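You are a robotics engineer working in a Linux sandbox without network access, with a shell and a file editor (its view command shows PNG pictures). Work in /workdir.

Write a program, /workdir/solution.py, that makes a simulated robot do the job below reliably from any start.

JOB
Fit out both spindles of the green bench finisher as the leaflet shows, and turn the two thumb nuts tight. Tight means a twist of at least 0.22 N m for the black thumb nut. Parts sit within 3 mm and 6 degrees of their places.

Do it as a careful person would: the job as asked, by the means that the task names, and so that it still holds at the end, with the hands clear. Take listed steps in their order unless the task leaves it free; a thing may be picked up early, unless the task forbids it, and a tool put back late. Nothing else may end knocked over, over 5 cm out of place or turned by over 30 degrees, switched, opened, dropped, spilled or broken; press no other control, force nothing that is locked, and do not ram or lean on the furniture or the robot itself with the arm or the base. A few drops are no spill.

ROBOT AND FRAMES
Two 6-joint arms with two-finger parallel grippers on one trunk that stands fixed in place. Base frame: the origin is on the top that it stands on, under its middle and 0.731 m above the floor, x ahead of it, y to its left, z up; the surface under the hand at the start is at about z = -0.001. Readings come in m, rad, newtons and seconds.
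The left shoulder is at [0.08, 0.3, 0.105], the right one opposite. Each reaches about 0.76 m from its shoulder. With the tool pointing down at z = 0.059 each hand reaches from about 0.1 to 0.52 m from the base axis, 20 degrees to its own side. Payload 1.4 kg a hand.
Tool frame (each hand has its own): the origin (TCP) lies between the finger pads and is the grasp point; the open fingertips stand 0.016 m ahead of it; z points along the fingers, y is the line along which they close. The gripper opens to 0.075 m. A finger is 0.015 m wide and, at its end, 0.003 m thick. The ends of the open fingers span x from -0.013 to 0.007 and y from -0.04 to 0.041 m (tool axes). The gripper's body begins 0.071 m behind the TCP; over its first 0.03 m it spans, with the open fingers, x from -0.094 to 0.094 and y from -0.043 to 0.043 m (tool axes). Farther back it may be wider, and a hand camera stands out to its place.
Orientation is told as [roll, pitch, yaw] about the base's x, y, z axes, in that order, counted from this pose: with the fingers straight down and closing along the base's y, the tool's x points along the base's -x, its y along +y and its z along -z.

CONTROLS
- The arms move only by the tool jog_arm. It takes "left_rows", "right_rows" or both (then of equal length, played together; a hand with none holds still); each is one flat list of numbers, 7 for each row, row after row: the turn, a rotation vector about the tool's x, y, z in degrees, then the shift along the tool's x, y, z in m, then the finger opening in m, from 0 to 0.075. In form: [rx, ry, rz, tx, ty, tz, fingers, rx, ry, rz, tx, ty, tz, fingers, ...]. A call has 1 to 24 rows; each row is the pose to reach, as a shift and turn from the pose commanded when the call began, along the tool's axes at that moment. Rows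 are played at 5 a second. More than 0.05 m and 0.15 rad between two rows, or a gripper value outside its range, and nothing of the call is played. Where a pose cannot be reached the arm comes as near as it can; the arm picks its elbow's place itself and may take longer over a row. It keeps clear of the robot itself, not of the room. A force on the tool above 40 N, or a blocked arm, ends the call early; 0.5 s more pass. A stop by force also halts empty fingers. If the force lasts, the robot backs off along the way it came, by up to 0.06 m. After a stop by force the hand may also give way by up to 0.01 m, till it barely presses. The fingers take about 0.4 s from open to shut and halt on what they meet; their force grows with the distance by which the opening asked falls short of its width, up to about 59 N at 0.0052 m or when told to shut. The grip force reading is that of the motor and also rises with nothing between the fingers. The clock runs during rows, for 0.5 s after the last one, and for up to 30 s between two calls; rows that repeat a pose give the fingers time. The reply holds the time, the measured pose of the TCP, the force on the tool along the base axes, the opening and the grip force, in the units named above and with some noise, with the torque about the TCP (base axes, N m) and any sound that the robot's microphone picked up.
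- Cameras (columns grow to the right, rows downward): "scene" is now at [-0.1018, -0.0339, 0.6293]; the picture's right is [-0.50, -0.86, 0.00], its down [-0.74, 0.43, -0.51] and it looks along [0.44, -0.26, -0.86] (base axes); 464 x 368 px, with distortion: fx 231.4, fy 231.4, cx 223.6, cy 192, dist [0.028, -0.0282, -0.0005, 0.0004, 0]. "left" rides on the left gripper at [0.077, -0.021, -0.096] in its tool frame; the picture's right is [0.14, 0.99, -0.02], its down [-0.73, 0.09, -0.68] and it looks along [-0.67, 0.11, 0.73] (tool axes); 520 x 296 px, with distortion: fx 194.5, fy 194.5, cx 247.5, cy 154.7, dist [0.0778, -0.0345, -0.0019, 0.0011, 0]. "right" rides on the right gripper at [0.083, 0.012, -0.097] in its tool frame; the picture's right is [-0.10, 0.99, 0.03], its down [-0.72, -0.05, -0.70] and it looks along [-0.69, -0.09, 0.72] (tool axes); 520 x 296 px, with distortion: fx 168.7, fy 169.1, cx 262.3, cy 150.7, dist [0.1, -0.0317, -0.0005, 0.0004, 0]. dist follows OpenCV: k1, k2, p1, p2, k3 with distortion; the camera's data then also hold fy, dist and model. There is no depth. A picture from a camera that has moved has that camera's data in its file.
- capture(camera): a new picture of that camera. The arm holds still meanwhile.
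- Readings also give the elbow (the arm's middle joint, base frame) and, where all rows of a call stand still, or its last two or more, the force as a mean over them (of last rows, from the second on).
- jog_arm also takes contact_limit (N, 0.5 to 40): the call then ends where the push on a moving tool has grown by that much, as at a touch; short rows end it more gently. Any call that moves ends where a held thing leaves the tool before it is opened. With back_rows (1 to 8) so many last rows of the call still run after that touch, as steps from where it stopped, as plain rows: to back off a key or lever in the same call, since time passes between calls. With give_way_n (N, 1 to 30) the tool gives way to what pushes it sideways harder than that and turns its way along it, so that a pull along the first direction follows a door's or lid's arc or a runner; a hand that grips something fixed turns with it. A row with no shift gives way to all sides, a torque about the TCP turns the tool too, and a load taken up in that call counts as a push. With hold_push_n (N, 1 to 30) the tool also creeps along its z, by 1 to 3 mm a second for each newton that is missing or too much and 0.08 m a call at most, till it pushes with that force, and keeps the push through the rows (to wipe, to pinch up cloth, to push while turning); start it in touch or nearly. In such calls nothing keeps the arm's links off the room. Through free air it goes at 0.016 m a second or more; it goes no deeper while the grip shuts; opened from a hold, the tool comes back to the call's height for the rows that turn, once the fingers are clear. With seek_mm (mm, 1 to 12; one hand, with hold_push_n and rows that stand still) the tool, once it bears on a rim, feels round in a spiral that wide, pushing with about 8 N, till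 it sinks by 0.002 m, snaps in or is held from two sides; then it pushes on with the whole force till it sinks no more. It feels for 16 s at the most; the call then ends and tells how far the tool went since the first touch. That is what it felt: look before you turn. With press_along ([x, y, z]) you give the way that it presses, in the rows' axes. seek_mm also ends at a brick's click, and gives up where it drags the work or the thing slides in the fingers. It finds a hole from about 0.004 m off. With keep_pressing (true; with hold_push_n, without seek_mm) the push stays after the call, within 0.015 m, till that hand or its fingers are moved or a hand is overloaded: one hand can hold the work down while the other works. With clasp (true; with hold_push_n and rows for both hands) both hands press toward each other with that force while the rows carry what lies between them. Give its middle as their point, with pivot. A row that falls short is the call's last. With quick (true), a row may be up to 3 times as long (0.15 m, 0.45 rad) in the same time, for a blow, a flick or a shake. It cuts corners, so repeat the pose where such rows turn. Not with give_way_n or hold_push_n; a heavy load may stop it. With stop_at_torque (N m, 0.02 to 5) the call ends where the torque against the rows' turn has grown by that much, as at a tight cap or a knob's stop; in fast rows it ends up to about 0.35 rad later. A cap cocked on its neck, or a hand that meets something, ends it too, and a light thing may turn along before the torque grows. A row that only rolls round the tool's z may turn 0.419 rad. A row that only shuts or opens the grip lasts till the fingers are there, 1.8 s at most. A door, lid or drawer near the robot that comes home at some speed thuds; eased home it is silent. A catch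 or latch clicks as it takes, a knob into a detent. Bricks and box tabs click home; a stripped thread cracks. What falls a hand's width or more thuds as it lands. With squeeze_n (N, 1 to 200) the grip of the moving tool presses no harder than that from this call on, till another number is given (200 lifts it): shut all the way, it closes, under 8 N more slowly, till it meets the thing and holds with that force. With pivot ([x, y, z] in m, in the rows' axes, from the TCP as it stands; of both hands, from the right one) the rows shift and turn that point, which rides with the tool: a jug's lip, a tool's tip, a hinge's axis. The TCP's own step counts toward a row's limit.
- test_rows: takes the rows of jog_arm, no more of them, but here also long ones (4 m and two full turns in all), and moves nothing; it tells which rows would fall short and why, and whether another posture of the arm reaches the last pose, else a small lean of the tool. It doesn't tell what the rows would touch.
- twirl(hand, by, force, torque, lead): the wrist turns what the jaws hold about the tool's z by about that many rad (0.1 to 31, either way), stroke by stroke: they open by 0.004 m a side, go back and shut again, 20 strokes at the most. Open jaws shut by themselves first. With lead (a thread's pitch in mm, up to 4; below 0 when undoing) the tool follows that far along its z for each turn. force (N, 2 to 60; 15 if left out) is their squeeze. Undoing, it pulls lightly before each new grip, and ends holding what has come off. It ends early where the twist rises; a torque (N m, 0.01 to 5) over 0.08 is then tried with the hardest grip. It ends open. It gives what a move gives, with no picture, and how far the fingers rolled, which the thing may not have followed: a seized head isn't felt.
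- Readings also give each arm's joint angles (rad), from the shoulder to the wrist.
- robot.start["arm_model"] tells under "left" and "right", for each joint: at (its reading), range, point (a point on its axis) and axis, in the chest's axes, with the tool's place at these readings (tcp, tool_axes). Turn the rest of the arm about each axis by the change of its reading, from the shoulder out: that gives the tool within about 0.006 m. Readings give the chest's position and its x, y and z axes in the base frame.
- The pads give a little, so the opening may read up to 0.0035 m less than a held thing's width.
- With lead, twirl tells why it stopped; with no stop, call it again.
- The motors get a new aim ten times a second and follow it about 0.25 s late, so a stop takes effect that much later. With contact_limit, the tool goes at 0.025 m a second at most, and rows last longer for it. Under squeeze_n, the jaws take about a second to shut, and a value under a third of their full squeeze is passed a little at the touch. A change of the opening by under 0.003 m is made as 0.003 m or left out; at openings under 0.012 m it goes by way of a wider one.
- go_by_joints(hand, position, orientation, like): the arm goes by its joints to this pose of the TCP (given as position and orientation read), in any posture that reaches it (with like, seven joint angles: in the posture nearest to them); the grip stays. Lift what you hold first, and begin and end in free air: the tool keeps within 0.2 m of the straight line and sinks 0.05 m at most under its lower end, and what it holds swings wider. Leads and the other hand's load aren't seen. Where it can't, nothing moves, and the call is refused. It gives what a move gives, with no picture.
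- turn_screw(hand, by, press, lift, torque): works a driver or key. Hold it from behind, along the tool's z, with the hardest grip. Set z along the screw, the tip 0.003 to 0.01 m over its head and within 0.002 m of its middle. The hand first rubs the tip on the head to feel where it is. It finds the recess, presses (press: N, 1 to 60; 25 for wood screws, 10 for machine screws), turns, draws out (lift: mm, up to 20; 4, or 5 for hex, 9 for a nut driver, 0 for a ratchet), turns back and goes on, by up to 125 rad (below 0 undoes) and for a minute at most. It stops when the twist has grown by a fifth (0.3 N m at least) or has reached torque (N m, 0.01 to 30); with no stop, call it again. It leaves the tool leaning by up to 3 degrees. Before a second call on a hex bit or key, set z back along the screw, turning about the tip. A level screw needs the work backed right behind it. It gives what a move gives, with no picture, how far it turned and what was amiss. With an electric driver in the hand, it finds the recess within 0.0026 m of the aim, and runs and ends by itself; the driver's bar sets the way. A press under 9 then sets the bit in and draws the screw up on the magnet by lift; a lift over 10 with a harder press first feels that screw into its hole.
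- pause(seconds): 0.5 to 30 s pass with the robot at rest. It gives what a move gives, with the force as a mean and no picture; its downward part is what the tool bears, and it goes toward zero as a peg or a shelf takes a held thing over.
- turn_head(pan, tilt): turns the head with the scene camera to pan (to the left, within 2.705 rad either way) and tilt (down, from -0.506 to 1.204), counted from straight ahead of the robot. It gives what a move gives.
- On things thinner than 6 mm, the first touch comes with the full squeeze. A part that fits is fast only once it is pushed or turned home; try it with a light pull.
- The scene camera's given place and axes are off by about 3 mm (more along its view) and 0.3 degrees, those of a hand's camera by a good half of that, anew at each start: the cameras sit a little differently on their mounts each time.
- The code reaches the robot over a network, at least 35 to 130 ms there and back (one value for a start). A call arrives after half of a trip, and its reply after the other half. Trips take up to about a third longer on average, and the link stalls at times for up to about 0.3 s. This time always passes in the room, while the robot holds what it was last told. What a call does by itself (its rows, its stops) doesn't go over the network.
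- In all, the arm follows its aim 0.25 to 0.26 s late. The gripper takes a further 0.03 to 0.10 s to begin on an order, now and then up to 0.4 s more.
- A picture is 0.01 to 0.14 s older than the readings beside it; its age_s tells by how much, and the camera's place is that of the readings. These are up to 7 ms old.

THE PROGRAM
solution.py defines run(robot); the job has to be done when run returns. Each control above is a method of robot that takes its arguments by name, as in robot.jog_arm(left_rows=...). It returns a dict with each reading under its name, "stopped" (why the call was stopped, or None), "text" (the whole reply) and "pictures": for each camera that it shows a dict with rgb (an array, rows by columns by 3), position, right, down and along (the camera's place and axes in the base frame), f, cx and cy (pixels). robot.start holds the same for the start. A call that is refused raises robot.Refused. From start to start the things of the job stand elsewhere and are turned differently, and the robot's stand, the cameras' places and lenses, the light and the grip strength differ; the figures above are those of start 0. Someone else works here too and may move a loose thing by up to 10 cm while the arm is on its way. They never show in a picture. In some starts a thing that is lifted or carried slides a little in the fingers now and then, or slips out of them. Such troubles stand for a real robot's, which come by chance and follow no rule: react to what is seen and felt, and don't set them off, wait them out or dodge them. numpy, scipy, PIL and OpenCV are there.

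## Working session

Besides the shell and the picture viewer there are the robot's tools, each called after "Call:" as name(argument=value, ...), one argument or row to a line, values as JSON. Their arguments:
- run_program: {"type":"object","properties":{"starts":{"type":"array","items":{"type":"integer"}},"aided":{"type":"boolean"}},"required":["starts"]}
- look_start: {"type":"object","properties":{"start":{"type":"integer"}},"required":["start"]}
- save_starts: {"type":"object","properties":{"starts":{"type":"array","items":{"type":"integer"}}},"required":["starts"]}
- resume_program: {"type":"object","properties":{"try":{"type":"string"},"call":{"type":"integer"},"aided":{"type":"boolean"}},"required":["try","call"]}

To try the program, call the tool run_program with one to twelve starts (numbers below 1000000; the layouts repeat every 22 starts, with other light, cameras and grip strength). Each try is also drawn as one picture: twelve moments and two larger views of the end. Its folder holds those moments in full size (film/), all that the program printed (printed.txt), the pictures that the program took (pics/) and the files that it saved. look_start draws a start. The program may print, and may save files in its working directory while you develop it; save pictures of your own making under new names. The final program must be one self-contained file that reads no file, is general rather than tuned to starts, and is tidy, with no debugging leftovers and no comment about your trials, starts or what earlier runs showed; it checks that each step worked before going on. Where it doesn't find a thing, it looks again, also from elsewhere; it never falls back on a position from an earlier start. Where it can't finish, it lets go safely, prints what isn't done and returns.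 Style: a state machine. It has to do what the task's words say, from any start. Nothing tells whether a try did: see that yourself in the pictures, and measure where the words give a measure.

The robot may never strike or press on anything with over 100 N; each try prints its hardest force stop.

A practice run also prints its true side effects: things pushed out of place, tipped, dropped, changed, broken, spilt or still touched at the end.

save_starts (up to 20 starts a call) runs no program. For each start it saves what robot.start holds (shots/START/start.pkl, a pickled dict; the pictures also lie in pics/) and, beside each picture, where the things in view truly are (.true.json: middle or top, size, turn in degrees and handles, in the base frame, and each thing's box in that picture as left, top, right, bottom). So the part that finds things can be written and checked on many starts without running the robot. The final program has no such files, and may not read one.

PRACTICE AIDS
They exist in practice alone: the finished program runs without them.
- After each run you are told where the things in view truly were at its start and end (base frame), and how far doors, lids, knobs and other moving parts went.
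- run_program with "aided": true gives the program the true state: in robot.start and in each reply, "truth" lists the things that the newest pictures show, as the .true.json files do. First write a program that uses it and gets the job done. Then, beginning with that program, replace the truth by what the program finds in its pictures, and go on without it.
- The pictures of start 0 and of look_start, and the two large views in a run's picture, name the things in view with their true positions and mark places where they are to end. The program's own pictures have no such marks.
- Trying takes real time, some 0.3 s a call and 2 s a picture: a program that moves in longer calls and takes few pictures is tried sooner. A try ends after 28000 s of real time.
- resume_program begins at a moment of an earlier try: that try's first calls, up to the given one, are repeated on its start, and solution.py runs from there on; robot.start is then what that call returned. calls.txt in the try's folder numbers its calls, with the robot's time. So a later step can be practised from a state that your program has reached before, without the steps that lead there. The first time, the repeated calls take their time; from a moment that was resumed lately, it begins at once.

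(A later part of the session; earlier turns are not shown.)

```bash
cd /workdir && cat src/b_parts.py src/c_bench.py
```

```text
def trace(view, points, normals, tangents, reach):
    """Where the sharpest edge lies along each normal, and how clearly it runs along the tangent (0 to 1)."""
    steps = np.linspace(-reach, reach, 17)
    colours = view.sample(points[:, None] + normals[:, None] * steps[:, None])
    slope = norm(ndimage.gaussian_filter1d(colours, 1.2, axis=1, order=1, mode="nearest"), axis=2)
    rows, peak = np.arange(len(points)), slope[:, 1:-1].argmax(axis=1) + 1
    before, at, after = (slope[rows, peak + k] for k in (-1, 0, 1))
    offset = steps[peak] + reach / 8 * np.clip(0.5 * (after - before) / np.maximum(2 * at - before - after, 1e-6), -1, 1)
    edge, step = points + normals * offset[:, None], 0.7 * view.grain(points[0])
    near = view.sample(edge + step * np.array([normals, -normals, tangents, -tangents]))
    across, along = np.sum((near[::2] - near[1::2]) ** 2, axis=2)
    noise = 0.08 * (near.mean(axis=(0, 2)) + 20)
    return offset, view.shows(edge) * np.maximum(across - along, 0) / (across + along + noise ** 2)


def fit_outline(view, points, normals, rounds=(2.5, 1.5)):
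    """The level shift that lays an outline on the picture's edges, and how well each point then fits."""
    shift, grain = np.zeros(3), view.grain(points[0])
    terms = np.column_stack([normals[:, :2], np.ones(len(points))])
    for reach in rounds:
        offset, distinct = trace(view, points + shift, normals, np.cross(UP, normals), reach * max(grain, 0.0012))
        step = np.zeros(3)
        for width in (2.0, 1.0, 0.6, 0.4, 0.4):
            weight = distinct / (1 + ((terms @ step - offset) / (width * grain)) ** 2)
            step = np.linalg.solve(terms.T * weight @ terms + np.diag([0.1, 0.1, 2.0]), terms.T * weight @ offset)
        shift[:2] += step[:2]
    step[2] = np.clip(step[2], -0.4 * grain, 0.4 * grain)
    return shift, distinct * np.exp(-((terms @ step - offset) / (0.4 * grain + 0.0005)) ** 2)


def fit_rings(view, centre, radii, rounds=(2.5, 1.5)):
    """The middle of concentric level circles near `centre`, and how well each circle shows."""
    normals = np.tile(spokes(40), (len(radii), 1))
    points = centre + normals * np.repeat(radii, 40)[:, None]
    shift, fit = fit_outline(view, points, normals, rounds)
    shown = view.shows(points + shift).reshape(-1, 40).sum(axis=1)
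    return centre + shift, fit.reshape(-1, 40).sum(axis=1) / np.maximum(shown, 20)


def tone(colours):
    """Colours as brightness, red against green, and yellow against blue, on a log scale."""
    return np.log(colours + 12.0) @ np.array([[1 / 3, 1, 0.5], [1 / 3, -1, 0.5], [1 / 3, 0, -1]], np.float32)


# ---------------------------------------------------------------- the parts

# Sizes in m, before the common scale of the set. `face` is the radius of the top face that shows round the
# hole, `grip` the radius and `wall` the height of what the fingers can hold. The tones of the top face and of
# the side (or the bristles) are counted from the table's tone, each as (lowest, highest).
Kind = namedtuple("Kind", "name radius height hole face grip wall top side")
GREY = ((-1.5, -0.08, -0.08), (0.5, 0.1, 0.17))
WOOD = ((-0.15, 0.17, 0.3), (0.5, 0.42, 0.7))
FLANGE = Kind("flange", 0.019, 0.010, 0.0062, 0.019, 0.019, 0.010, ((-0.2, 0.0, 0.0), (0.8, 0.12, 0.18)), GREY)
SPACER = Kind("spacer", 0.0125, 0.015, 0.0062, 0.0125, 0.0125, 0.015,
              ((-0.6, -0.45, -0.8), (0.4, -0.1, -0.3)), ((-1.4, -0.6, -0.9), (0.1, -0.05, -0.15)))
RED_DRUM = Kind("red drum", 0.026, 0.032, 0.0062, 0.025, 0.026, 0.032,
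                ((-0.75, 0.02, 0.0), (-0.1, 0.15, 0.16)), ((-1.4, 0.25, 0.1), (-0.1, 0.9, 0.6)))
YELLOW_DRUM = Kind("yellow drum", 0.021, 0.028, 0.0062, 0.0195, 0.021, 0.028,
                   ((-0.75, 0.02, 0.0), (-0.1, 0.15, 0.25)), ((-0.9, 0.1, 0.4), (0.3, 0.35, 1.4)))
BRASS_DISC = Kind("brass disc", 0.0215, 0.016, 0.0062, 0.0215, 0.0215, 0.016,
                  ((-0.6, 0.05, 0.5), (0.8, 0.45, 1.5)), ((-1.1, 0.12, 0.45), (0.3, 0.4, 1.6)))
BLACK_BRUSH = Kind("black brush", 0.040, 0.036, 0.0062, 0.018, 0.018, 0.013, WOOD, ((-1.6, 0.0, -0.02), (-0.4, 0.13, 0.12)))
BROWN_BRUSH = Kind("brown brush", 0.040, 0.036, 0.0062, 0.018, 0.018, 0.013, WOOD, ((-1.2, 0.25, 0.3), (-0.3, 0.47, 0.55)))
MOP = Kind("mop", 0.027, 0.020, 0.0062, 0.027, 0.027, 0.020, ((0.25, 0.02, 0.0), (0.9, 0.11, 0.15)), GREY)
NUT = Kind("thumb nut", 0.017, 0.018, 0.005, 0.017, 0.017, 0.018,
           ((-1.1, 0.0, -0.03), (-0.1, 0.12, 0.11)), ((-1.6, -0.08, -0.08), (-0.25, 0.08, 0.08)))
KINDS = (FLANGE, SPACER, RED_DRUM, YELLOW_DRUM, BRASS_DISC, BLACK_BRUSH, BROWN_BRUSH, MOP, NUT)
SOFT = (RED_DRUM, YELLOW_DRUM, MOP)

# The leaflet's steps: a part and its spindle (0 is the left one, for sanding; 1 the right one, for polishing).
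STEPS = ((FLANGE, 0), (FLANGE, 1), (BLACK_BRUSH, 1), (RED_DRUM, 0), (MOP, 1), (SPACER, 0), (SPACER, 1),
         (YELLOW_DRUM, 0), (BROWN_BRUSH, 1), (SPACER, 0), (BRASS_DISC, 0), (FLANGE, 0), (FLANGE, 1),
         (NUT, 0), (NUT, 1))


def tone_misfit(view, points, bounds):
    shown = view.shows(points)
    if shown.sum() < 3:
        return 0.0
    seen = np.median(tone(view.sample(points[shown])), axis=0) - view.table_tone
    return np.sum(((seen - np.clip(seen, *bounds)) / [0.3, 0.1, 0.15]) ** 2)


def tone_match(view, top, kind, scale):
    """How well the colours round `top` suit a kind of part, from 0 to 1."""
    ways = spokes(32)
    misfit = tone_misfit(view, top + ways * (kind.hole + kind.face) / 2 * scale, kind.top)
    if kind.grip < kind.radius:
        misfit += tone_misfit(view, top + (ways * 0.77 * kind.radius - UP * kind.wall) * scale, kind.side)
    else:
        rim = top + ways[np.argsort(ways @ (top - view.position))[:10]] * (kind.radius - 0.0008) * scale
        sight = view.position - rim[0]
        wall_pixels = kind.height * (sight @ unit(rim[0] - top)) / sight[2] / view.grain(top)
        misfit += np.clip(wall_pixels / 4, 0.1, 1) * min(
            tone_misfit(view, rim - UP * share * kind.height * scale, kind.side) for share in (0.0, 0.4))
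    return np.exp(-0.5 * misfit)


def ring_finder(view, grid, usable):
    """A function that scores, for a radius, how well a ring of edges runs round each point of a level grid."""
    cell = norm(grid[1, 0] - grid[0, 0])
    flat = cv2.GaussianBlur(np.log(view.sample(grid) + 15), (0, 0), 0.8)
    across, along = cv2.Sobel(flat, -1, 1, 0) / 8, cv2.Sobel(flat, -1, 0, 1) / 8
    a, b, c = (across * across).mean(axis=2), (along * along).mean(axis=2), (across * along).mean(axis=2)
    straight, slanted = (usable * field / (a + b + 0.02 ** 2) for field in (a - b, 2 * c))

    def ring(radius):
        radius = radius / cell
        y, x = np.mgrid[-int(radius + 3):int(radius + 4), -int(radius + 3):int(radius + 4)]
        weight = np.exp(-0.5 * ((np.hypot(x, y) - radius) / 0.7) ** 2)
        kernel = weight / weight.sum() * np.exp(2j * np.arctan2(y, x))
        return cv2.filter2D(straight, -1, kernel.real.copy()) + cv2.filter2D(slanted, -1, kernel.imag.copy())

    return ring


def ring_candidates(view, grid, usable, scale):
    """Places on a level grid that have two concentric rings of edges round them."""
    ring = ring_finder(view, grid, usable)
    hole = np.maximum(ring(0.0048 * scale), ring(0.0063 * scale))
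    rim = np.max([ring(radius * scale) for radius in np.arange(0.0125, 0.03, 0.0015)], axis=0)
    score = np.maximum(hole, 0) * rim * usable
    return grid[(score == ndimage.maximum_filter(score, 13)) & (score > 0.12)]


def find_close(view, top, kind, scale, reach, rises):
    """Finds a part's top face near `top` in a close view, at one of some levels; returns its middle and a score."""
    steps = np.arange(-1, 1, 0.0006 / (kind.face * scale + reach + 0.003)) * (kind.face * scale + reach + 0.003)
    grid = top + lattice(steps, steps, [0.0])
    ring, near = ring_finder(view, grid, view.shows(grid)), norm(grid - top, axis=2) < reach
    best = (top, -1.0)
    for rise in rises:
        zoom = scale * (view.position[2] - top[2]) / (view.position[2] - top[2] - rise)
        score = near * (0.35 * ring(kind.hole * zoom) + 0.65 * ring(kind.face * zoom)) - 5 * abs(rise)
        if score.max() > best[1]:
            i, j = np.unravel_index(score.argmax(), score.shape)
            weight = np.maximum(score[i - 1:i + 2, j - 1:j + 2] - 0.7 * score.max(), 1e-9)
            best = view.slide(np.tensordot(weight, grid[i - 1:i + 2, j - 1:j + 2]) / weight.sum(), top[2] + rise), score.max()
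    return best


def judge(view, point, table, scale):
    """For each kind of part that may lie on the line of sight through `point`: its score and its top's middle."""
    verdicts = {}
    for kind in KINDS:
        top = view.slide(point, table + kind.height * scale)
        if tone_match(view, top, kind, scale) > 0.05:
            top, (hole, face) = fit_rings(view, top, np.array([kind.hole, kind.face]) * scale)
            verdicts[kind] = (hole ** 0.35 * face ** 0.65 * tone_match(view, top, kind, scale), top)
    return verdicts


# ---------------------------------------------------------------- the bench

# The finisher in its own frame, before the common scale.
BODY = np.array([0.110, 0.256, 0.050])
SCREWS = lattice([-0.043, 0.043], [-0.1175, 0.1175], [0.051]).reshape(-1, 3)
SPINDLES = np.array([[0.0, 0.072, 0.0], [0.0, -0.072, 0.0]])
COLLAR, TIP, SHAFT_RADIUS = 0.058, 0.201, 0.0053
LEAFLET_LEAN, LEAFLET_LENGTH = 0.48, 0.30
CLUTTER_HEIGHT = 0.045
CELL = 0.002
PLAN = lattice(np.arange(-0.02, 0.72, CELL), np.arange(-0.84, 0.44, CELL), [0.0])

# A mark's point `local` lies in the plane through the camera that has this `normal`, in the camera's axes.
Sighting = namedtuple("Sighting", "view local normal spread")


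class Mark:
    """Something on the table whose place is fitted to its sightings."""

    def __init__(self, place, yaw=0.0):
        self.pose = np.array([place[0], place[1], yaw])
        self.sightings = []

    def sight(self, view, local, point, across=None, pixels=0.3):
        """Notes that the mark's point `local` shows at `point`; with `across`, in that direction only."""
        ray = unit((point - view.position) @ view.axes)
        first = unit(np.cross(ray, [0, 1, 0])) if across is None else across @ view.axes
        spread = np.hypot(pixels / view.focal[0], 0.0004 / norm(point - view.position))
        for normal in [first, np.cross(ray, first)] if across is None else [first]:
            self.sightings.append(Sighting(view, local, normal, spread))


class Part(Mark):
    def __init__(self, place):
        super().__init__(place)
        self.votes = dict.fromkeys(KINDS, 0.0)
        self.misses = 0
        self.present = True

    @property
    def kind(self):
        return max(KINDS, key=self.votes.get)

    @property
    def belief(self):
        return self.votes[self.kind] * 0.5 ** self.misses


class Bench:
    """All that is known of the table and the things on it, and of the errors of the arms and cameras."""

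    def __init__(self, rigs):
        self.rigs = rigs
        self.table, self.scale = -0.005, 1.0
        self.views, self.parts = [], []
        self.finisher = self.leaflet = self.rack = self.clutter = None
        self.stacks = ([], [])

    # -------- where things are

    def locate(self, mark, local):
        return np.array([*mark.pose[:2], self.table]) + self.scale * local @ rot(2, mark.pose[2]).T

    def top(self, part):
        return self.locate(part, UP * part.kind.height)

    def spindle(self, side, height=TIP):
        return self.locate(self.finisher, SPINDLES[side] + UP * height)

    def seat(self, side):
        """Where the next part comes to rest on a spindle."""
        return self.spindle(side, COLLAR + sum(kind.height for kind in self.stacks[side]))

    def loose(self, kind=None, belief=0.6):
        """The parts that lie on the table, the surest first."""
        found = [p for p in self.parts if p.present and p.belief >= belief and kind in (None, p.kind)]
        return sorted(found, key=lambda part: -part.belief)

    def body(self):
        return Box(self.locate(self.finisher, UP * BODY / 2), rot(2, self.finisher.pose[2]), BODY * self.scale / 2)

    def shape(self, kind, top):
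        return [Post(top, kind.grip * self.scale)] + (
            [Post(top - UP * kind.wall * self.scale, kind.radius * self.scale)] if kind.grip < kind.radius else [])

    def stack(self, side):
        """The parts on a spindle, as obstacles."""
        tops = COLLAR + np.cumsum([kind.height for kind in self.stacks[side]])
        return [post for kind, top in zip(self.stacks[side], tops) for post in self.shape(kind, self.spindle(side, top))]

    # -------- fitting

    def adjust(self, rounds=4):
        """Fits the errors of the rigs, the table's height, the scale and all places to the sightings."""
        marks = [mark for mark in [self.finisher] + self.parts if mark.sightings]
        sightings = [sighting for mark in marks for sighting in mark.sightings]
        if not sightings:
            return
        names = list(self.rigs)
        views = sorted(dict.fromkeys(s.view for s in sightings), key=lambda view: names.index(view.camera))
        states = {name: np.array([view.state for view in views if view.camera == name]) for name in names}
        rigs = {name: rig for name, rig in self.rigs.items() if len(states[name])}
        of_view = np.array([views.index(s.view) for s in sightings])
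        of_mark = np.repeat(np.arange(len(marks)), [len(mark.sightings) for mark in marks])
        local = np.array([UP * marks[m].kind.height if s.local is None else s.local for m, s in zip(of_mark, sightings)])
        normal = np.array([s.normal / s.spread for s in sightings])
        spread = np.concatenate([[0.004, 0.04]] + [rig.SPREAD.ravel() for rig in rigs.values()])
        ends = np.cumsum([2] + [rig.SPREAD.size for rig in rigs.values()])

        def misfit(values, poses):
            cameras = [rig.camera(states[name], values[:, a:b].reshape((-1, 1) + rig.SPREAD.shape))
                       for (name, rig), a, b in zip(rigs.items(), ends, ends[1:])]
            position, axes = (np.concatenate(column, axis=1)[:, of_view] for column in zip(*cameras))
            points = poses[..., of_mark, :] * [1, 1, 0] + UP * (values[:, None, :1] - 0.005)
            points = points + (1 + values[:, None, 1:2]) * apply(rot(2, poses[..., of_mark, 2]), local)
            return np.sum(unit(points - position) * apply(axes, normal), axis=-1)

        values = np.concatenate([[self.table + 0.005, self.scale - 1]] + [rig.errors.ravel() for rig in rigs.values()])
        poses, count = np.array([mark.pose for mark in marks]), len(values)
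        for tolerance in np.geomspace(rounds ** 2 / 3, 2.0, rounds):
            tried = misfit(values + 1e-6 * np.eye(count + 1, count, -1), poses)
            slopes = np.zeros((len(sightings), count + poses.size))
            slopes[:, :count] = (tried[1:] - tried[0]).T / 1e-6
            for k, moved in enumerate(misfit(values[None], poses + 1e-6 * np.eye(3)[:, None])):
                slopes[np.arange(len(sightings)), count + 3 * of_mark + k] = (moved - tried[0]) / 1e-6
            weighted = slopes.T / (1 + (tried[0] / tolerance) ** 2)
            stiffness = np.concatenate([spread ** -2, np.full(poses.size, 0.05 ** -2)])
            pull = stiffness * np.concatenate([values, np.zeros(poses.size)])
            step = np.linalg.solve(weighted @ slopes + np.diag(stiffness), weighted @ tried[0] + pull)
            values, poses = values - step[:count], poses - step[count:].reshape(-1, 3)
        self.table, self.scale = values[0] - 0.005, values[1] + 1
        for rig, a, b in zip(rigs.values(), ends, ends[1:]):
            rig.errors = values[a:b].reshape(rig.SPREAD.shape)
        for mark, pose in zip(marks, poses):
            mark.pose = pose
        for view in self.views:
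            self.place(view)

    def place(self, view):
        rig = self.rigs[view.camera]
        view.position, view.axes = rig.camera(view.state, rig.errors)

    # -------- reading pictures

    def mask(self, view):
        """Marks what hides the table in a view, and notes the table's tone there."""
        for box in [self.body()] + ([self.leaflet] if self.leaflet else []):
            view.cover(box.cloud())
        for side in (0, 1):
            for post in self.stack(side) + [Post(self.spindle(side), SHAFT_RADIUS)]:
                view.cover(np.linspace(self.spindle(side, COLLAR), post.top, 8)[:, None] + spokes(16) * post.radius)
        self.note_table_tone(view)

    def note_table_tone(self, view):
        points = PLAN[::5, ::5].reshape(-1, 3) + UP * self.table
        points = points[(points[:, 0] > 0.1) & (points[:, 1] > -0.6) & (points[:, 1] < 0.2)]
        points = points[view.shows(points) & (unit(view.position - points)[:, 2] > 0.35)]
        view.table_tone = np.median(tone(view.sample(points) if len(points) > 20 else view.rgb.reshape(-1, 3)), axis=0)

    def detect(self, view):
        """The verdicts on everything in a view that looks like a part lying on the table."""
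        grid = lattice(np.arange(-0.02, 0.72, 0.0015), np.arange(-0.78, 0.34, 0.0015), [self.table + 0.018])
        usable = view.shows(grid) & (unit(view.position - grid)[..., 2] > 0.45)
        if usable.sum() < 500:
            return []
        window = ndimage.find_objects(usable.astype(int))[0]
        found = [judge(view, point, self.table, self.scale)
                 for point in ring_candidates(view, grid[window], usable[window], self.scale)]
        kept = []
        for verdicts in sorted(filter(None, found), key=lambda v: -max(score for score, _ in v.values())):
            kind = max(verdicts, key=lambda k: verdicts[k][0])
            score, top = verdicts[kind]
            if score > 0.33 and all(norm((top - other)[:2]) > 0.8 * (kind.radius + k.radius) for k, other, _ in kept):
                kept.append((kind, top, verdicts))
        return kept

    def absorb(self, view, doubt=0.012):
        """Takes in a view whose camera may be off by `doubt` on the table: updates the parts and all errors."""
        clear = view.free.copy()
        if view not in self.views:
            self.views.append(view)
        if doubt > 0.02:
            self.mask(view)
            for part, top, _ in self.match(view, doubt):
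                if part:
                    part.sight(view, None, top)
            self.adjust(8)
            self.forget(view)
            view.free = clear.copy()
        self.sight_finisher(view)
        self.mask(view)
        seen = []
        for part, top, verdicts in self.match(view, min(doubt, 0.012)):
            if part is None:
                part = Part(top)
                self.parts.append(part)
            for kind, (score, _) in verdicts.items():
                part.votes[kind] += max(score - 0.25, 0) * min(2.0, 0.004 / view.grain(top))
            score, top = verdicts.get(part.kind, (0.3, top))
            part.sight(view, None, top, pixels=0.18 / max(score, 0.1))
            part.misses = 0
            seen.append(part)
        for part in self.loose(belief=0):
            if part not in seen and self.in_plain_view(view, part):
                part.misses += 1
                part.present = part.belief > 0.05
        view.free = clear
        self.adjust()
        self.merge_doubles()
        return seen

    def merge_doubles(self):
        parts = self.loose(belief=0)
        for k, part in enumerate(parts):
            for surer in parts[:k]:
                if part.present and surer.present and norm(part.pose[:2] - surer.pose[:2]) < 0.018:
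                    surer.votes = {kind: vote + part.votes[kind] for kind, vote in surer.votes.items()}
                    surer.sightings += part.sightings
                    surer.misses = min(surer.misses, part.misses)
                    part.present, part.sightings = False, []

    def forget(self, view):
        for mark in [self.finisher] + self.parts:
            mark.sightings = [sighting for sighting in mark.sightings if sighting.view is not view]

    def in_plain_view(self, view, part):
        top = self.top(part)
        return (view.camera != "scene" and unit(view.position - top)[2] > 0.65
                and view.shows(top + spokes(12) * part.kind.face * [[[0.3]], [[1.2]]]).all())

    def match(self, view, doubt):
        """Pairs what a view shows with the known parts, allowing for one common shift."""
        found, known = self.detect(view), self.loose(belief=0)
        if not found or not known:
            return [(None, top, verdicts) for _, top, verdicts in found]
        tops = [self.top(part) for part in known]
        shifts = np.array([[view.slide(top, other[2]) - other for other in tops] for _, top, _ in found])
        alike = np.array([[part.kind in verdicts or part.belief < 1 for part in known] for _, _, verdicts in found])
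        near = np.vstack([shifts[alike & (norm(shifts, axis=2) < doubt)], np.zeros(3)])
        support = np.exp(-(norm(near[:, None] - near, axis=2) / (0.25 * doubt)) ** 2).sum(axis=1)
        gaps = np.where(alike, norm(shifts - near[support.argmax()], axis=2), 1.0)
        return [(known[row.argmin()] if row.min() < 0.006 + 0.2 * doubt else None, top, verdicts)
                for row, (_, top, verdicts) in zip(gaps, found)]

    def sight_finisher(self, view):
        """Notes where a view shows the finisher's four screws."""
        steps = np.arange(-14, 15) * 0.0008
        for local in SCREWS:
            grid = self.locate(self.finisher, local + lattice(steps, steps, [0.0]))
            if view.shows(grid).all() and unit(view.position - grid[14, 14])[2] > 0.5:
                pale = np.log(view.sample(grid) @ [0.5, 0, 0.5] + 12)
                soft = ndimage.gaussian_filter(pale, 2.0)
                around = [ndimage.shift(soft, 8 * way[:2], order=1, mode="nearest") for way in spokes(8)]
                spot = (soft - np.max(around, axis=0))[7:-7, 7:-7]
                if spot.max() > 0.08:
                    i, j = np.unravel_index(spot.argmax(), spot.shape)
                    window = np.s_[i + 2:i + 13, j + 2:j + 13]
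                    weight = np.maximum(soft[window] - soft[i + 7, j + 7] + 0.6 * spot.max(), 0)
                    self.finisher.sight(view, local, np.tensordot(weight, grid[window]) / weight.sum())

    def find_finisher(self):
        """Fits the finisher's outline to the green in the views; tells whether it is there."""
        area = PLAN[90:310, 60:470]
        for view in self.views:
            self.note_table_tone(view)
        levels = [self.mosaic(area + UP * (self.table + z)) @ [0, -0.75, 0.5] for z in (0.008, BODY[2])]
        green = np.clip(ndimage.grey_closing(np.minimum(*levels), 7) / 0.04 - 2.2, -1, 1).astype(np.float32)
        offsets = lattice(*[np.arange(-80, 81) * CELL] * 2, [0.0])
        best = (0.0,)
        for yaw, scale in lattice(np.arange(-0.3, 0.301, 0.015), np.arange(0.92, 1.09, 0.02)).reshape(-1, 2):
            outline = np.clip(0.5 - Box(0, rot(2, yaw), BODY * scale / 2).distance(offsets) / CELL, 0, 1)
            fit = cv2.filter2D(green, -1, outline)
            if fit.max() > max(best[0], 0.3 * outline.sum()):
                best = fit.max(), Mark(area.reshape(-1, 3)[fit.argmax()], yaw), scale
        if best[0]:
            _, self.finisher, self.scale = best
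        return best[0] > 0

    def mosaic(self, grid):
        """The tones on a level grid, counted from the table's, as most views agree on them."""
        layers = [np.where((view.shows(grid) & (unit(view.position - grid)[..., 2] > 0.5))[..., None],
                           tone(view.sample(grid)) - view.table_tone, np.inf) for view in self.views]
        layers = np.sort(layers, axis=0)
        middle = np.take_along_axis(layers, np.maximum(np.isfinite(layers).sum(axis=0)[None] - 1, 0) // 2, axis=0)[0]
        return np.where(np.isfinite(middle), middle, 0.0)

    def find_edge(self, heading, reaches, span, contrast):
        """The straight edge on the table, seen from the finisher toward `heading`, with the greatest contrast."""
        best = (-np.inf,)
        for yaw in self.finisher.pose[2] + heading + np.arange(-0.12, 0.121, 0.015):
            grid = self.locate(self.finisher, 0 * UP) + lattice(reaches, span, [0.0]) @ rot(2, yaw).T
            tones = self.mosaic(grid)
            step = contrast((tones[3:] + tones[2:-1] - tones[1:-2] - tones[:-3]) / 2).mean(axis=1)
            if step.max() > best[0]:
                best = step.max(), grid[step.argmax() + 1:step.argmax() + 3].mean(axis=(0, 1)), rot(2, yaw)
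        return best[1:]

    def find_surroundings(self):
        """Finds the leaflet behind the finisher, the rack beyond the table's right edge and the clutter."""
        foot, axes = self.find_edge(0, np.arange(0.085, 0.19, CELL), np.arange(-0.14, 0.141, 0.01),
                                    lambda step: np.clip(step[..., 0], -0.5, 0.5))
        span = np.arange(-0.32, 0.321, 0.004)
        strips = self.mosaic(foot + lattice([-0.008, -0.005, 0.004, 0.006], span, [0.0]) @ axes.T)[..., 0]
        paper = np.cumsum(np.clip(strips[2:].mean(axis=0) - strips[:2].mean(axis=0), 0, 0.4) - 0.2)
        ends = span[[paper[:len(span) // 2].argmin(), len(span) // 2 + paper[len(span) // 2:].argmax()]]
        half = np.array([0.004, np.ptp(ends) / 2 + 0.002, LEAFLET_LENGTH / 2])
        axes = axes @ rot(1, LEAFLET_LEAN)
        self.leaflet = Box(foot + axes @ [half[0], ends.mean() + 0.002, half[2]], axes, half)

        edge, axes = self.find_edge(-np.pi / 2, np.arange(0.30, 0.42, CELL), np.arange(-0.3, 0.2, 0.015),
                                    lambda step: np.clip(step[..., 1] + step[..., 2], -0.4, 0.4))
        self.rack = Box(edge + axes[:, 0] * 0.515, axes, np.array([0.5, 2.0, 2.0]))

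        grid = PLAN[::2, ::2] + UP * (self.table + 0.012)
        tones = self.mosaic(grid)
        odd = (tones[..., 1] + tones[..., 2] > 0.25) | (tones[..., 0] < -0.8)
        odd &= (grid - self.locate(self.finisher, 0 * UP)) @ self.body().axes[:, 1] > 0.2
        odd &= (grid - self.leaflet.middle) @ self.leaflet.axes[:, 1] > half[1] + 0.02 - (grid[..., 0] < foot[0] - 0.03)
        for part in self.loose():
            odd &= Post(self.top(part) + UP, part.kind.radius * self.scale).distance(grid) > 0.006
        odd = ndimage.binary_opening(ndimage.binary_closing(odd), iterations=3)
        self.clutter = Clutter(ndimage.distance_transform_edt(~odd) * 2 * CELL - CELL, self.table + CLUTTER_HEIGHT)

    def review(self):
        """Reads all pictures again, now that the cameras' errors and the scale are known."""
        self.parts = [part for part in self.parts if part.present]
        for part in self.parts:
            part.votes = {kind: 0.1 * vote for kind, vote in part.votes.items()}
        for view in self.views:
            self.forget(view)
            self.absorb(view)


class Clutter(namedtuple("Clutter", "aside top")):
    """Other things on the table, as a map of the level distance from them."""

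    def distance(self, points):
        cell = np.rint((points[..., :2] - PLAN[0, 0, :2]) / (2 * CELL)).astype(int)
        cell = np.clip(cell, 0, np.array(self.aside.shape) - 1)
        return np.maximum(self.aside[cell[..., 0], cell[..., 1]], points[..., 2] - self.top)
```

```bash
cd /workdir && cat src/d_arm.py
```

```text
# ---------------------------------------------------------------- moving an arm

WIDE = 0.075
AMPLE = 0.03

# A part in the fingers, with the middle of its top face and its upward axis in tool axes.
Load = namedtuple("Load", "kind top axis")


class Trouble(Exception):
    """A step did not work as planned."""


class Arm:
    """Drives one soft arm by its joint angles, making up for the joints' friction."""

    FRICTION = np.array([0.006, 0.021, 0.018, 0.024, 0.018, 0.017])

    def __init__(self, robot, hand):
        self.robot, self.hand = robot, hand
        self.rig = Rig(robot.start, hand)
        self.chain = self.rig.chain
        self.q = self.aim = self.chain.inverse(*read_pose(robot.start, hand))
        self.opening, self.width = WIDE, robot.start[hand + "_width"]
        self.sense = np.zeros(6)
        self.lag = np.array([-self.FRICTION, self.FRICTION])
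        self.load = None

    def pose(self):
        return self.rig.pose(self.q, self.sense)

    def play(self, aims, opening=None, **options):
        """Commands these joint angles one after the other; returns why the robot stopped, if it did."""
        self.opening = self.opening if opening is None else float(np.clip(opening, 0, WIDE))
        aims = np.vstack([self.aim, np.clip(aims, self.chain.low + 0.004, self.chain.high - 0.004)])
        position, turn = self.chain.forward(aims)
        pieces = np.maximum(norm(np.diff(position, axis=0), axis=1) / 0.046,
                            norm(rotvec(turn[1:] @ turn[:-1].transpose(0, 2, 1)), axis=1) / 0.14).astype(int) + 2
        aims = np.vstack([np.linspace(a, b, count)[1:] for a, b, count in zip(aims, aims[1:], pieces)])
        for first in range(0, len(aims), 24):
            rows = aims[first:first + 24]
            (origin, axes), (position, turn) = self.chain.forward(self.aim), self.chain.forward(rows)
            numbers = np.column_stack([np.degrees(rotvec(axes.T @ turn)), (position - origin) @ axes,
                                       np.full(len(rows), self.opening)])
            reply = self.robot.jog_arm(**{self.hand + "_rows": numbers.ravel().tolist()}, **options)
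            q = self.chain.inverse(*read_pose(reply, self.hand))
            far = np.ptp(np.vstack([self.aim, rows]), axis=0) > 4 * self.FRICTION
            self.sense = np.clip(np.where(far, rows[-1] - q, self.sense * 0.003 + q - self.q) / 0.003, -1, 1)
            self.q, self.width = q, reply[self.hand + "_width"]
            self.aim = q if reply["stopped"] else rows[-1]
            if reply["stopped"]:
                return reply["stopped"]
        return None

    def leading(self, path):
        """The commands that drag the joints along a path against their friction."""
        aims, aim, expected = [], self.aim, self.q
        for q in path:
            moving = np.abs(q - expected) > 0.002
            aim = np.where(moving, q + np.where(q > expected, self.lag[1], self.lag[0]), aim)
            expected = np.where(moving, q, expected)
            aims.append(aim)
        return aims

    def follow(self, path, opening=None, **options):
        stopped = self.play(self.leading([*path, path[-1]]), opening, **options)
        if stopped:
            raise Trouble(f"the {self.hand} arm was stopped: {stopped}")

    def nudge(self, change, least):
        """Moves the joints a little; a joint that sticks is pulled harder at each try."""
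        way = np.sign(change)
        pull = np.clip((self.aim - self.q) * way, 0.8 * np.where(way > 0, self.lag[1], -self.lag[0]), 3 * self.FRICTION)
        self.play([np.where(np.abs(change) > least, self.q + way * pull + change, self.aim)] * 2)

    def settle(self, goal, within=0.002):
        """Corrects the joints in free air until the tool is where the angles `goal` put it."""
        for _ in range(5):
            if norm(self.chain.forward(goal)[0] - self.chain.forward(self.q)[0]) < within and np.abs(goal - self.q).max() < 0.02:
                break
            self.nudge(0.8 * (goal - self.q), [0.002, 0.004, 0.004, 0.006, 0.006, 0.01])

    def centre(self, point, target, within=0.0006):
        """Swings the wrist until a point in tool axes is plumb over `target`; returns how far off it stays."""
        for tries_left in range(12, -1, -1):
            position, turn = self.rig.pose(self.q + 1e-4 * np.eye(6)[[3, 4, 0]] * [[1], [1], [0]], self.sense)
            places = (position + turn @ point)[:, :2]
            miss = target[:2] - places[2]
            if norm(miss) < within or not tries_left:
                break
            change = np.zeros(6)
            change[3:5] = np.linalg.solve((places[:2] - places[2]).T / 1e-4, miss)
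            self.nudge(np.clip(0.7 * change, -0.04, 0.04), 3 * within)
        return norm(miss)

    def grip(self, opening, **options):
        return self.play([self.aim] * 3, opening, **options)


class Planner:
    """Keeps an arm, and what it holds, clear of everything on the bench."""

    def __init__(self, bench, arms):
        self.bench, self.arms = bench, arms
        self.random = np.random.default_rng(0)

    def obstacles(self, arm, but_part=None, but_side=None):
        bench = self.bench
        found = [bench.body(), bench.leaflet, bench.rack, bench.clutter, Post(UP * 0.12, 0.058), Post(UP * 0.75, 0.035)]
        for other in self.arms.values():
            found.append(Box(other.chain.base * [1, 1, 0], np.eye(3), np.array([0.043, 0.112, 0.018])))
            if other is not arm:
                found += [Post(point + UP * 0.06, 0.1) for point in other.chain.skeleton(other.q)[0]]
        for side in {0, 1} - {but_side}:
            found += bench.stack(side) + [Post(bench.spindle(side), 0.008)]
        for part in bench.loose():
            if part is not but_part:
                found += bench.shape(part.kind, bench.top(part))
        return found

    def hand_spheres(self, arm, opening, load):
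        """Spheres (x, y, z, radius) in tool axes that cover the gripper, its camera and its load."""
        lens = arm.rig.eye - 0.012 * arm.rig.eye_axes[:, 2]
        points = gripper_clouds(opening)
        if load:
            rim = unit(np.cross(load.axis, spokes(16))) * self.bench.scale
            points += [load.top + rim * load.kind.radius - load.axis * load.kind.height * self.bench.scale * share
                       for share in (0.4, 1.0)]
        return np.vstack([np.pad(np.vstack(points), ((0, 0), (0, 1))), [[*lens, 0.021]],
                          np.linspace([-0.01, 0, -0.12, 0.009], [lens[0], lens[1], -0.12, 0.009], 7),
                          np.linspace([-0.08, -0.02, -0.1, 0.016], [-0.08, 0.02, -0.1, 0.016], 3),
                          np.linspace([-0.044, 0, -0.11, 0.034], [-0.044, 0, -0.18, 0.034], 4)])

    @staticmethod
    def link_spheres(arm, q):
        """Middles of spheres of radius 0.04 along the upper arm, the forearm and the wrist's motor."""
        points, _ = arm.chain.skeleton(q)
        outward = (rot(2, q[..., 0]) @ rot(1, q[..., 1:4].sum(axis=-1)))[..., 0] * -0.07
        points[..., 4, :] = points[..., 3, :] + outward
        share = np.linspace(0.2, 1, 5)[:, None]
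        return (points[..., :-1, None, :] * (1 - share) + points[..., 1:, None, :] * share).reshape(q.shape[:-1] + (20, 3))

    def clearance(self, arm, q, obstacles, opening=None, load=None):
        """For each row of joint angles, the least gap to the obstacles, counted up to AMPLE."""
        spheres = self.hand_spheres(arm, arm.width if opening is None else opening, load)
        position, turn = arm.rig.pose(q)
        hand = position[:, None] + spheres[:, :3] @ turn.transpose(0, 2, 1)
        links = self.link_spheres(arm, q)
        own = np.minimum(Post(arm.chain.base + UP * 0.04, 0.052).distance(hand[:, ::-5]),
                         norm(hand[:, ::-5, None] - links[:, None, :5], axis=-1).min(axis=-1) - 0.04)
        points = np.concatenate([hand, links[:, 2:]], axis=1)
        radii = np.pad(spheres[:, 3], (0, 18), constant_values=0.04)
        gaps = np.minimum(points[..., 2] - self.bench.table + 0.008 - radii, AMPLE)
        low = points[..., 2] - radii < self.bench.table + 0.045 + AMPLE
        low_points, low_radii = points[low], np.broadcast_to(radii, low.shape)[low]
        for obstacle in obstacles:
            if isinstance(obstacle, Post) and obstacle.top[2] < self.bench.table + 0.045:
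                gaps[low] = np.minimum(gaps[low], obstacle.distance(low_points) - low_radii)
            else:
                gaps = np.minimum(gaps, obstacle.distance(points) - radii)
        return np.minimum(gaps.min(axis=1), (own - spheres[::-5, 3]).min(axis=1))

    def route(self, arm, goal, opening):
        """Joint angles, row by row, that lead freely to `goal`, slower where there is little room."""
        obstacles = self.obstacles(arm)
        ends = self.clearance(arm, np.array([arm.q, goal]), obstacles, opening, arm.load)
        weights = np.array([0.45, 0.45, 0.4, 0.33, 0.33, 0.33])
        for attempt in range(300):
            boldness = min(1.0, attempt / 30)
            shares = np.sort(np.clip(self.random.uniform(-0.4, 1.4, (2, 1)), 0.03, 0.97), axis=0)
            detour = self.random.normal([0, -0.5, -0.1, 0.1, 0, 0], [0.15, 0.3, 0.3, 0.3, 0.2, 0.3], (2, 6))
            vias = np.clip(arm.q + shares * (goal - arm.q) + boldness * detour, arm.chain.low + 0.03, arm.chain.high - 0.03)
            corners = np.vstack([arm.q, vias, goal])
            lengths = np.cumsum(norm(np.diff(corners, axis=0, prepend=corners[:1]) * weights, axis=1) + 1e-6)
            along = np.linspace(0, lengths[-1], int(lengths[-1] / 0.015) + 3)
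            path = np.column_stack([np.interp(along, lengths, joint) for joint in corners.T])
            wanted = np.minimum.reduce([ends[0] - 0.003 + 0.1 * along, ends[1] - 0.003 + 0.1 * along[::-1],
                                        np.full(len(along), 0.024 if attempt < 150 else 0.012)])
            if path[:, 1].min() > -0.75 and (self.clearance(arm, path[::5], obstacles, opening, arm.load) >= wanted[::5]).all():
                room = self.clearance(arm, path, obstacles, opening, arm.load)
                if (room >= wanted).all():
                    pace = np.clip(1.5 * ndimage.minimum_filter1d(room, 5), 0.012, 0.045)
                    rows = np.cumsum(np.diff(along, prepend=0) / pace)
                    ticks = np.linspace(0, rows[-1], int(rows[-1]) + 2)[1:]
                    return np.column_stack([np.interp(ticks, rows, joint) for joint in path.T])
        raise Trouble("no free way for the arm")

    def travel(self, arm, goal, opening=None):
        arm.follow(self.route(arm, goal, opening), opening)
```

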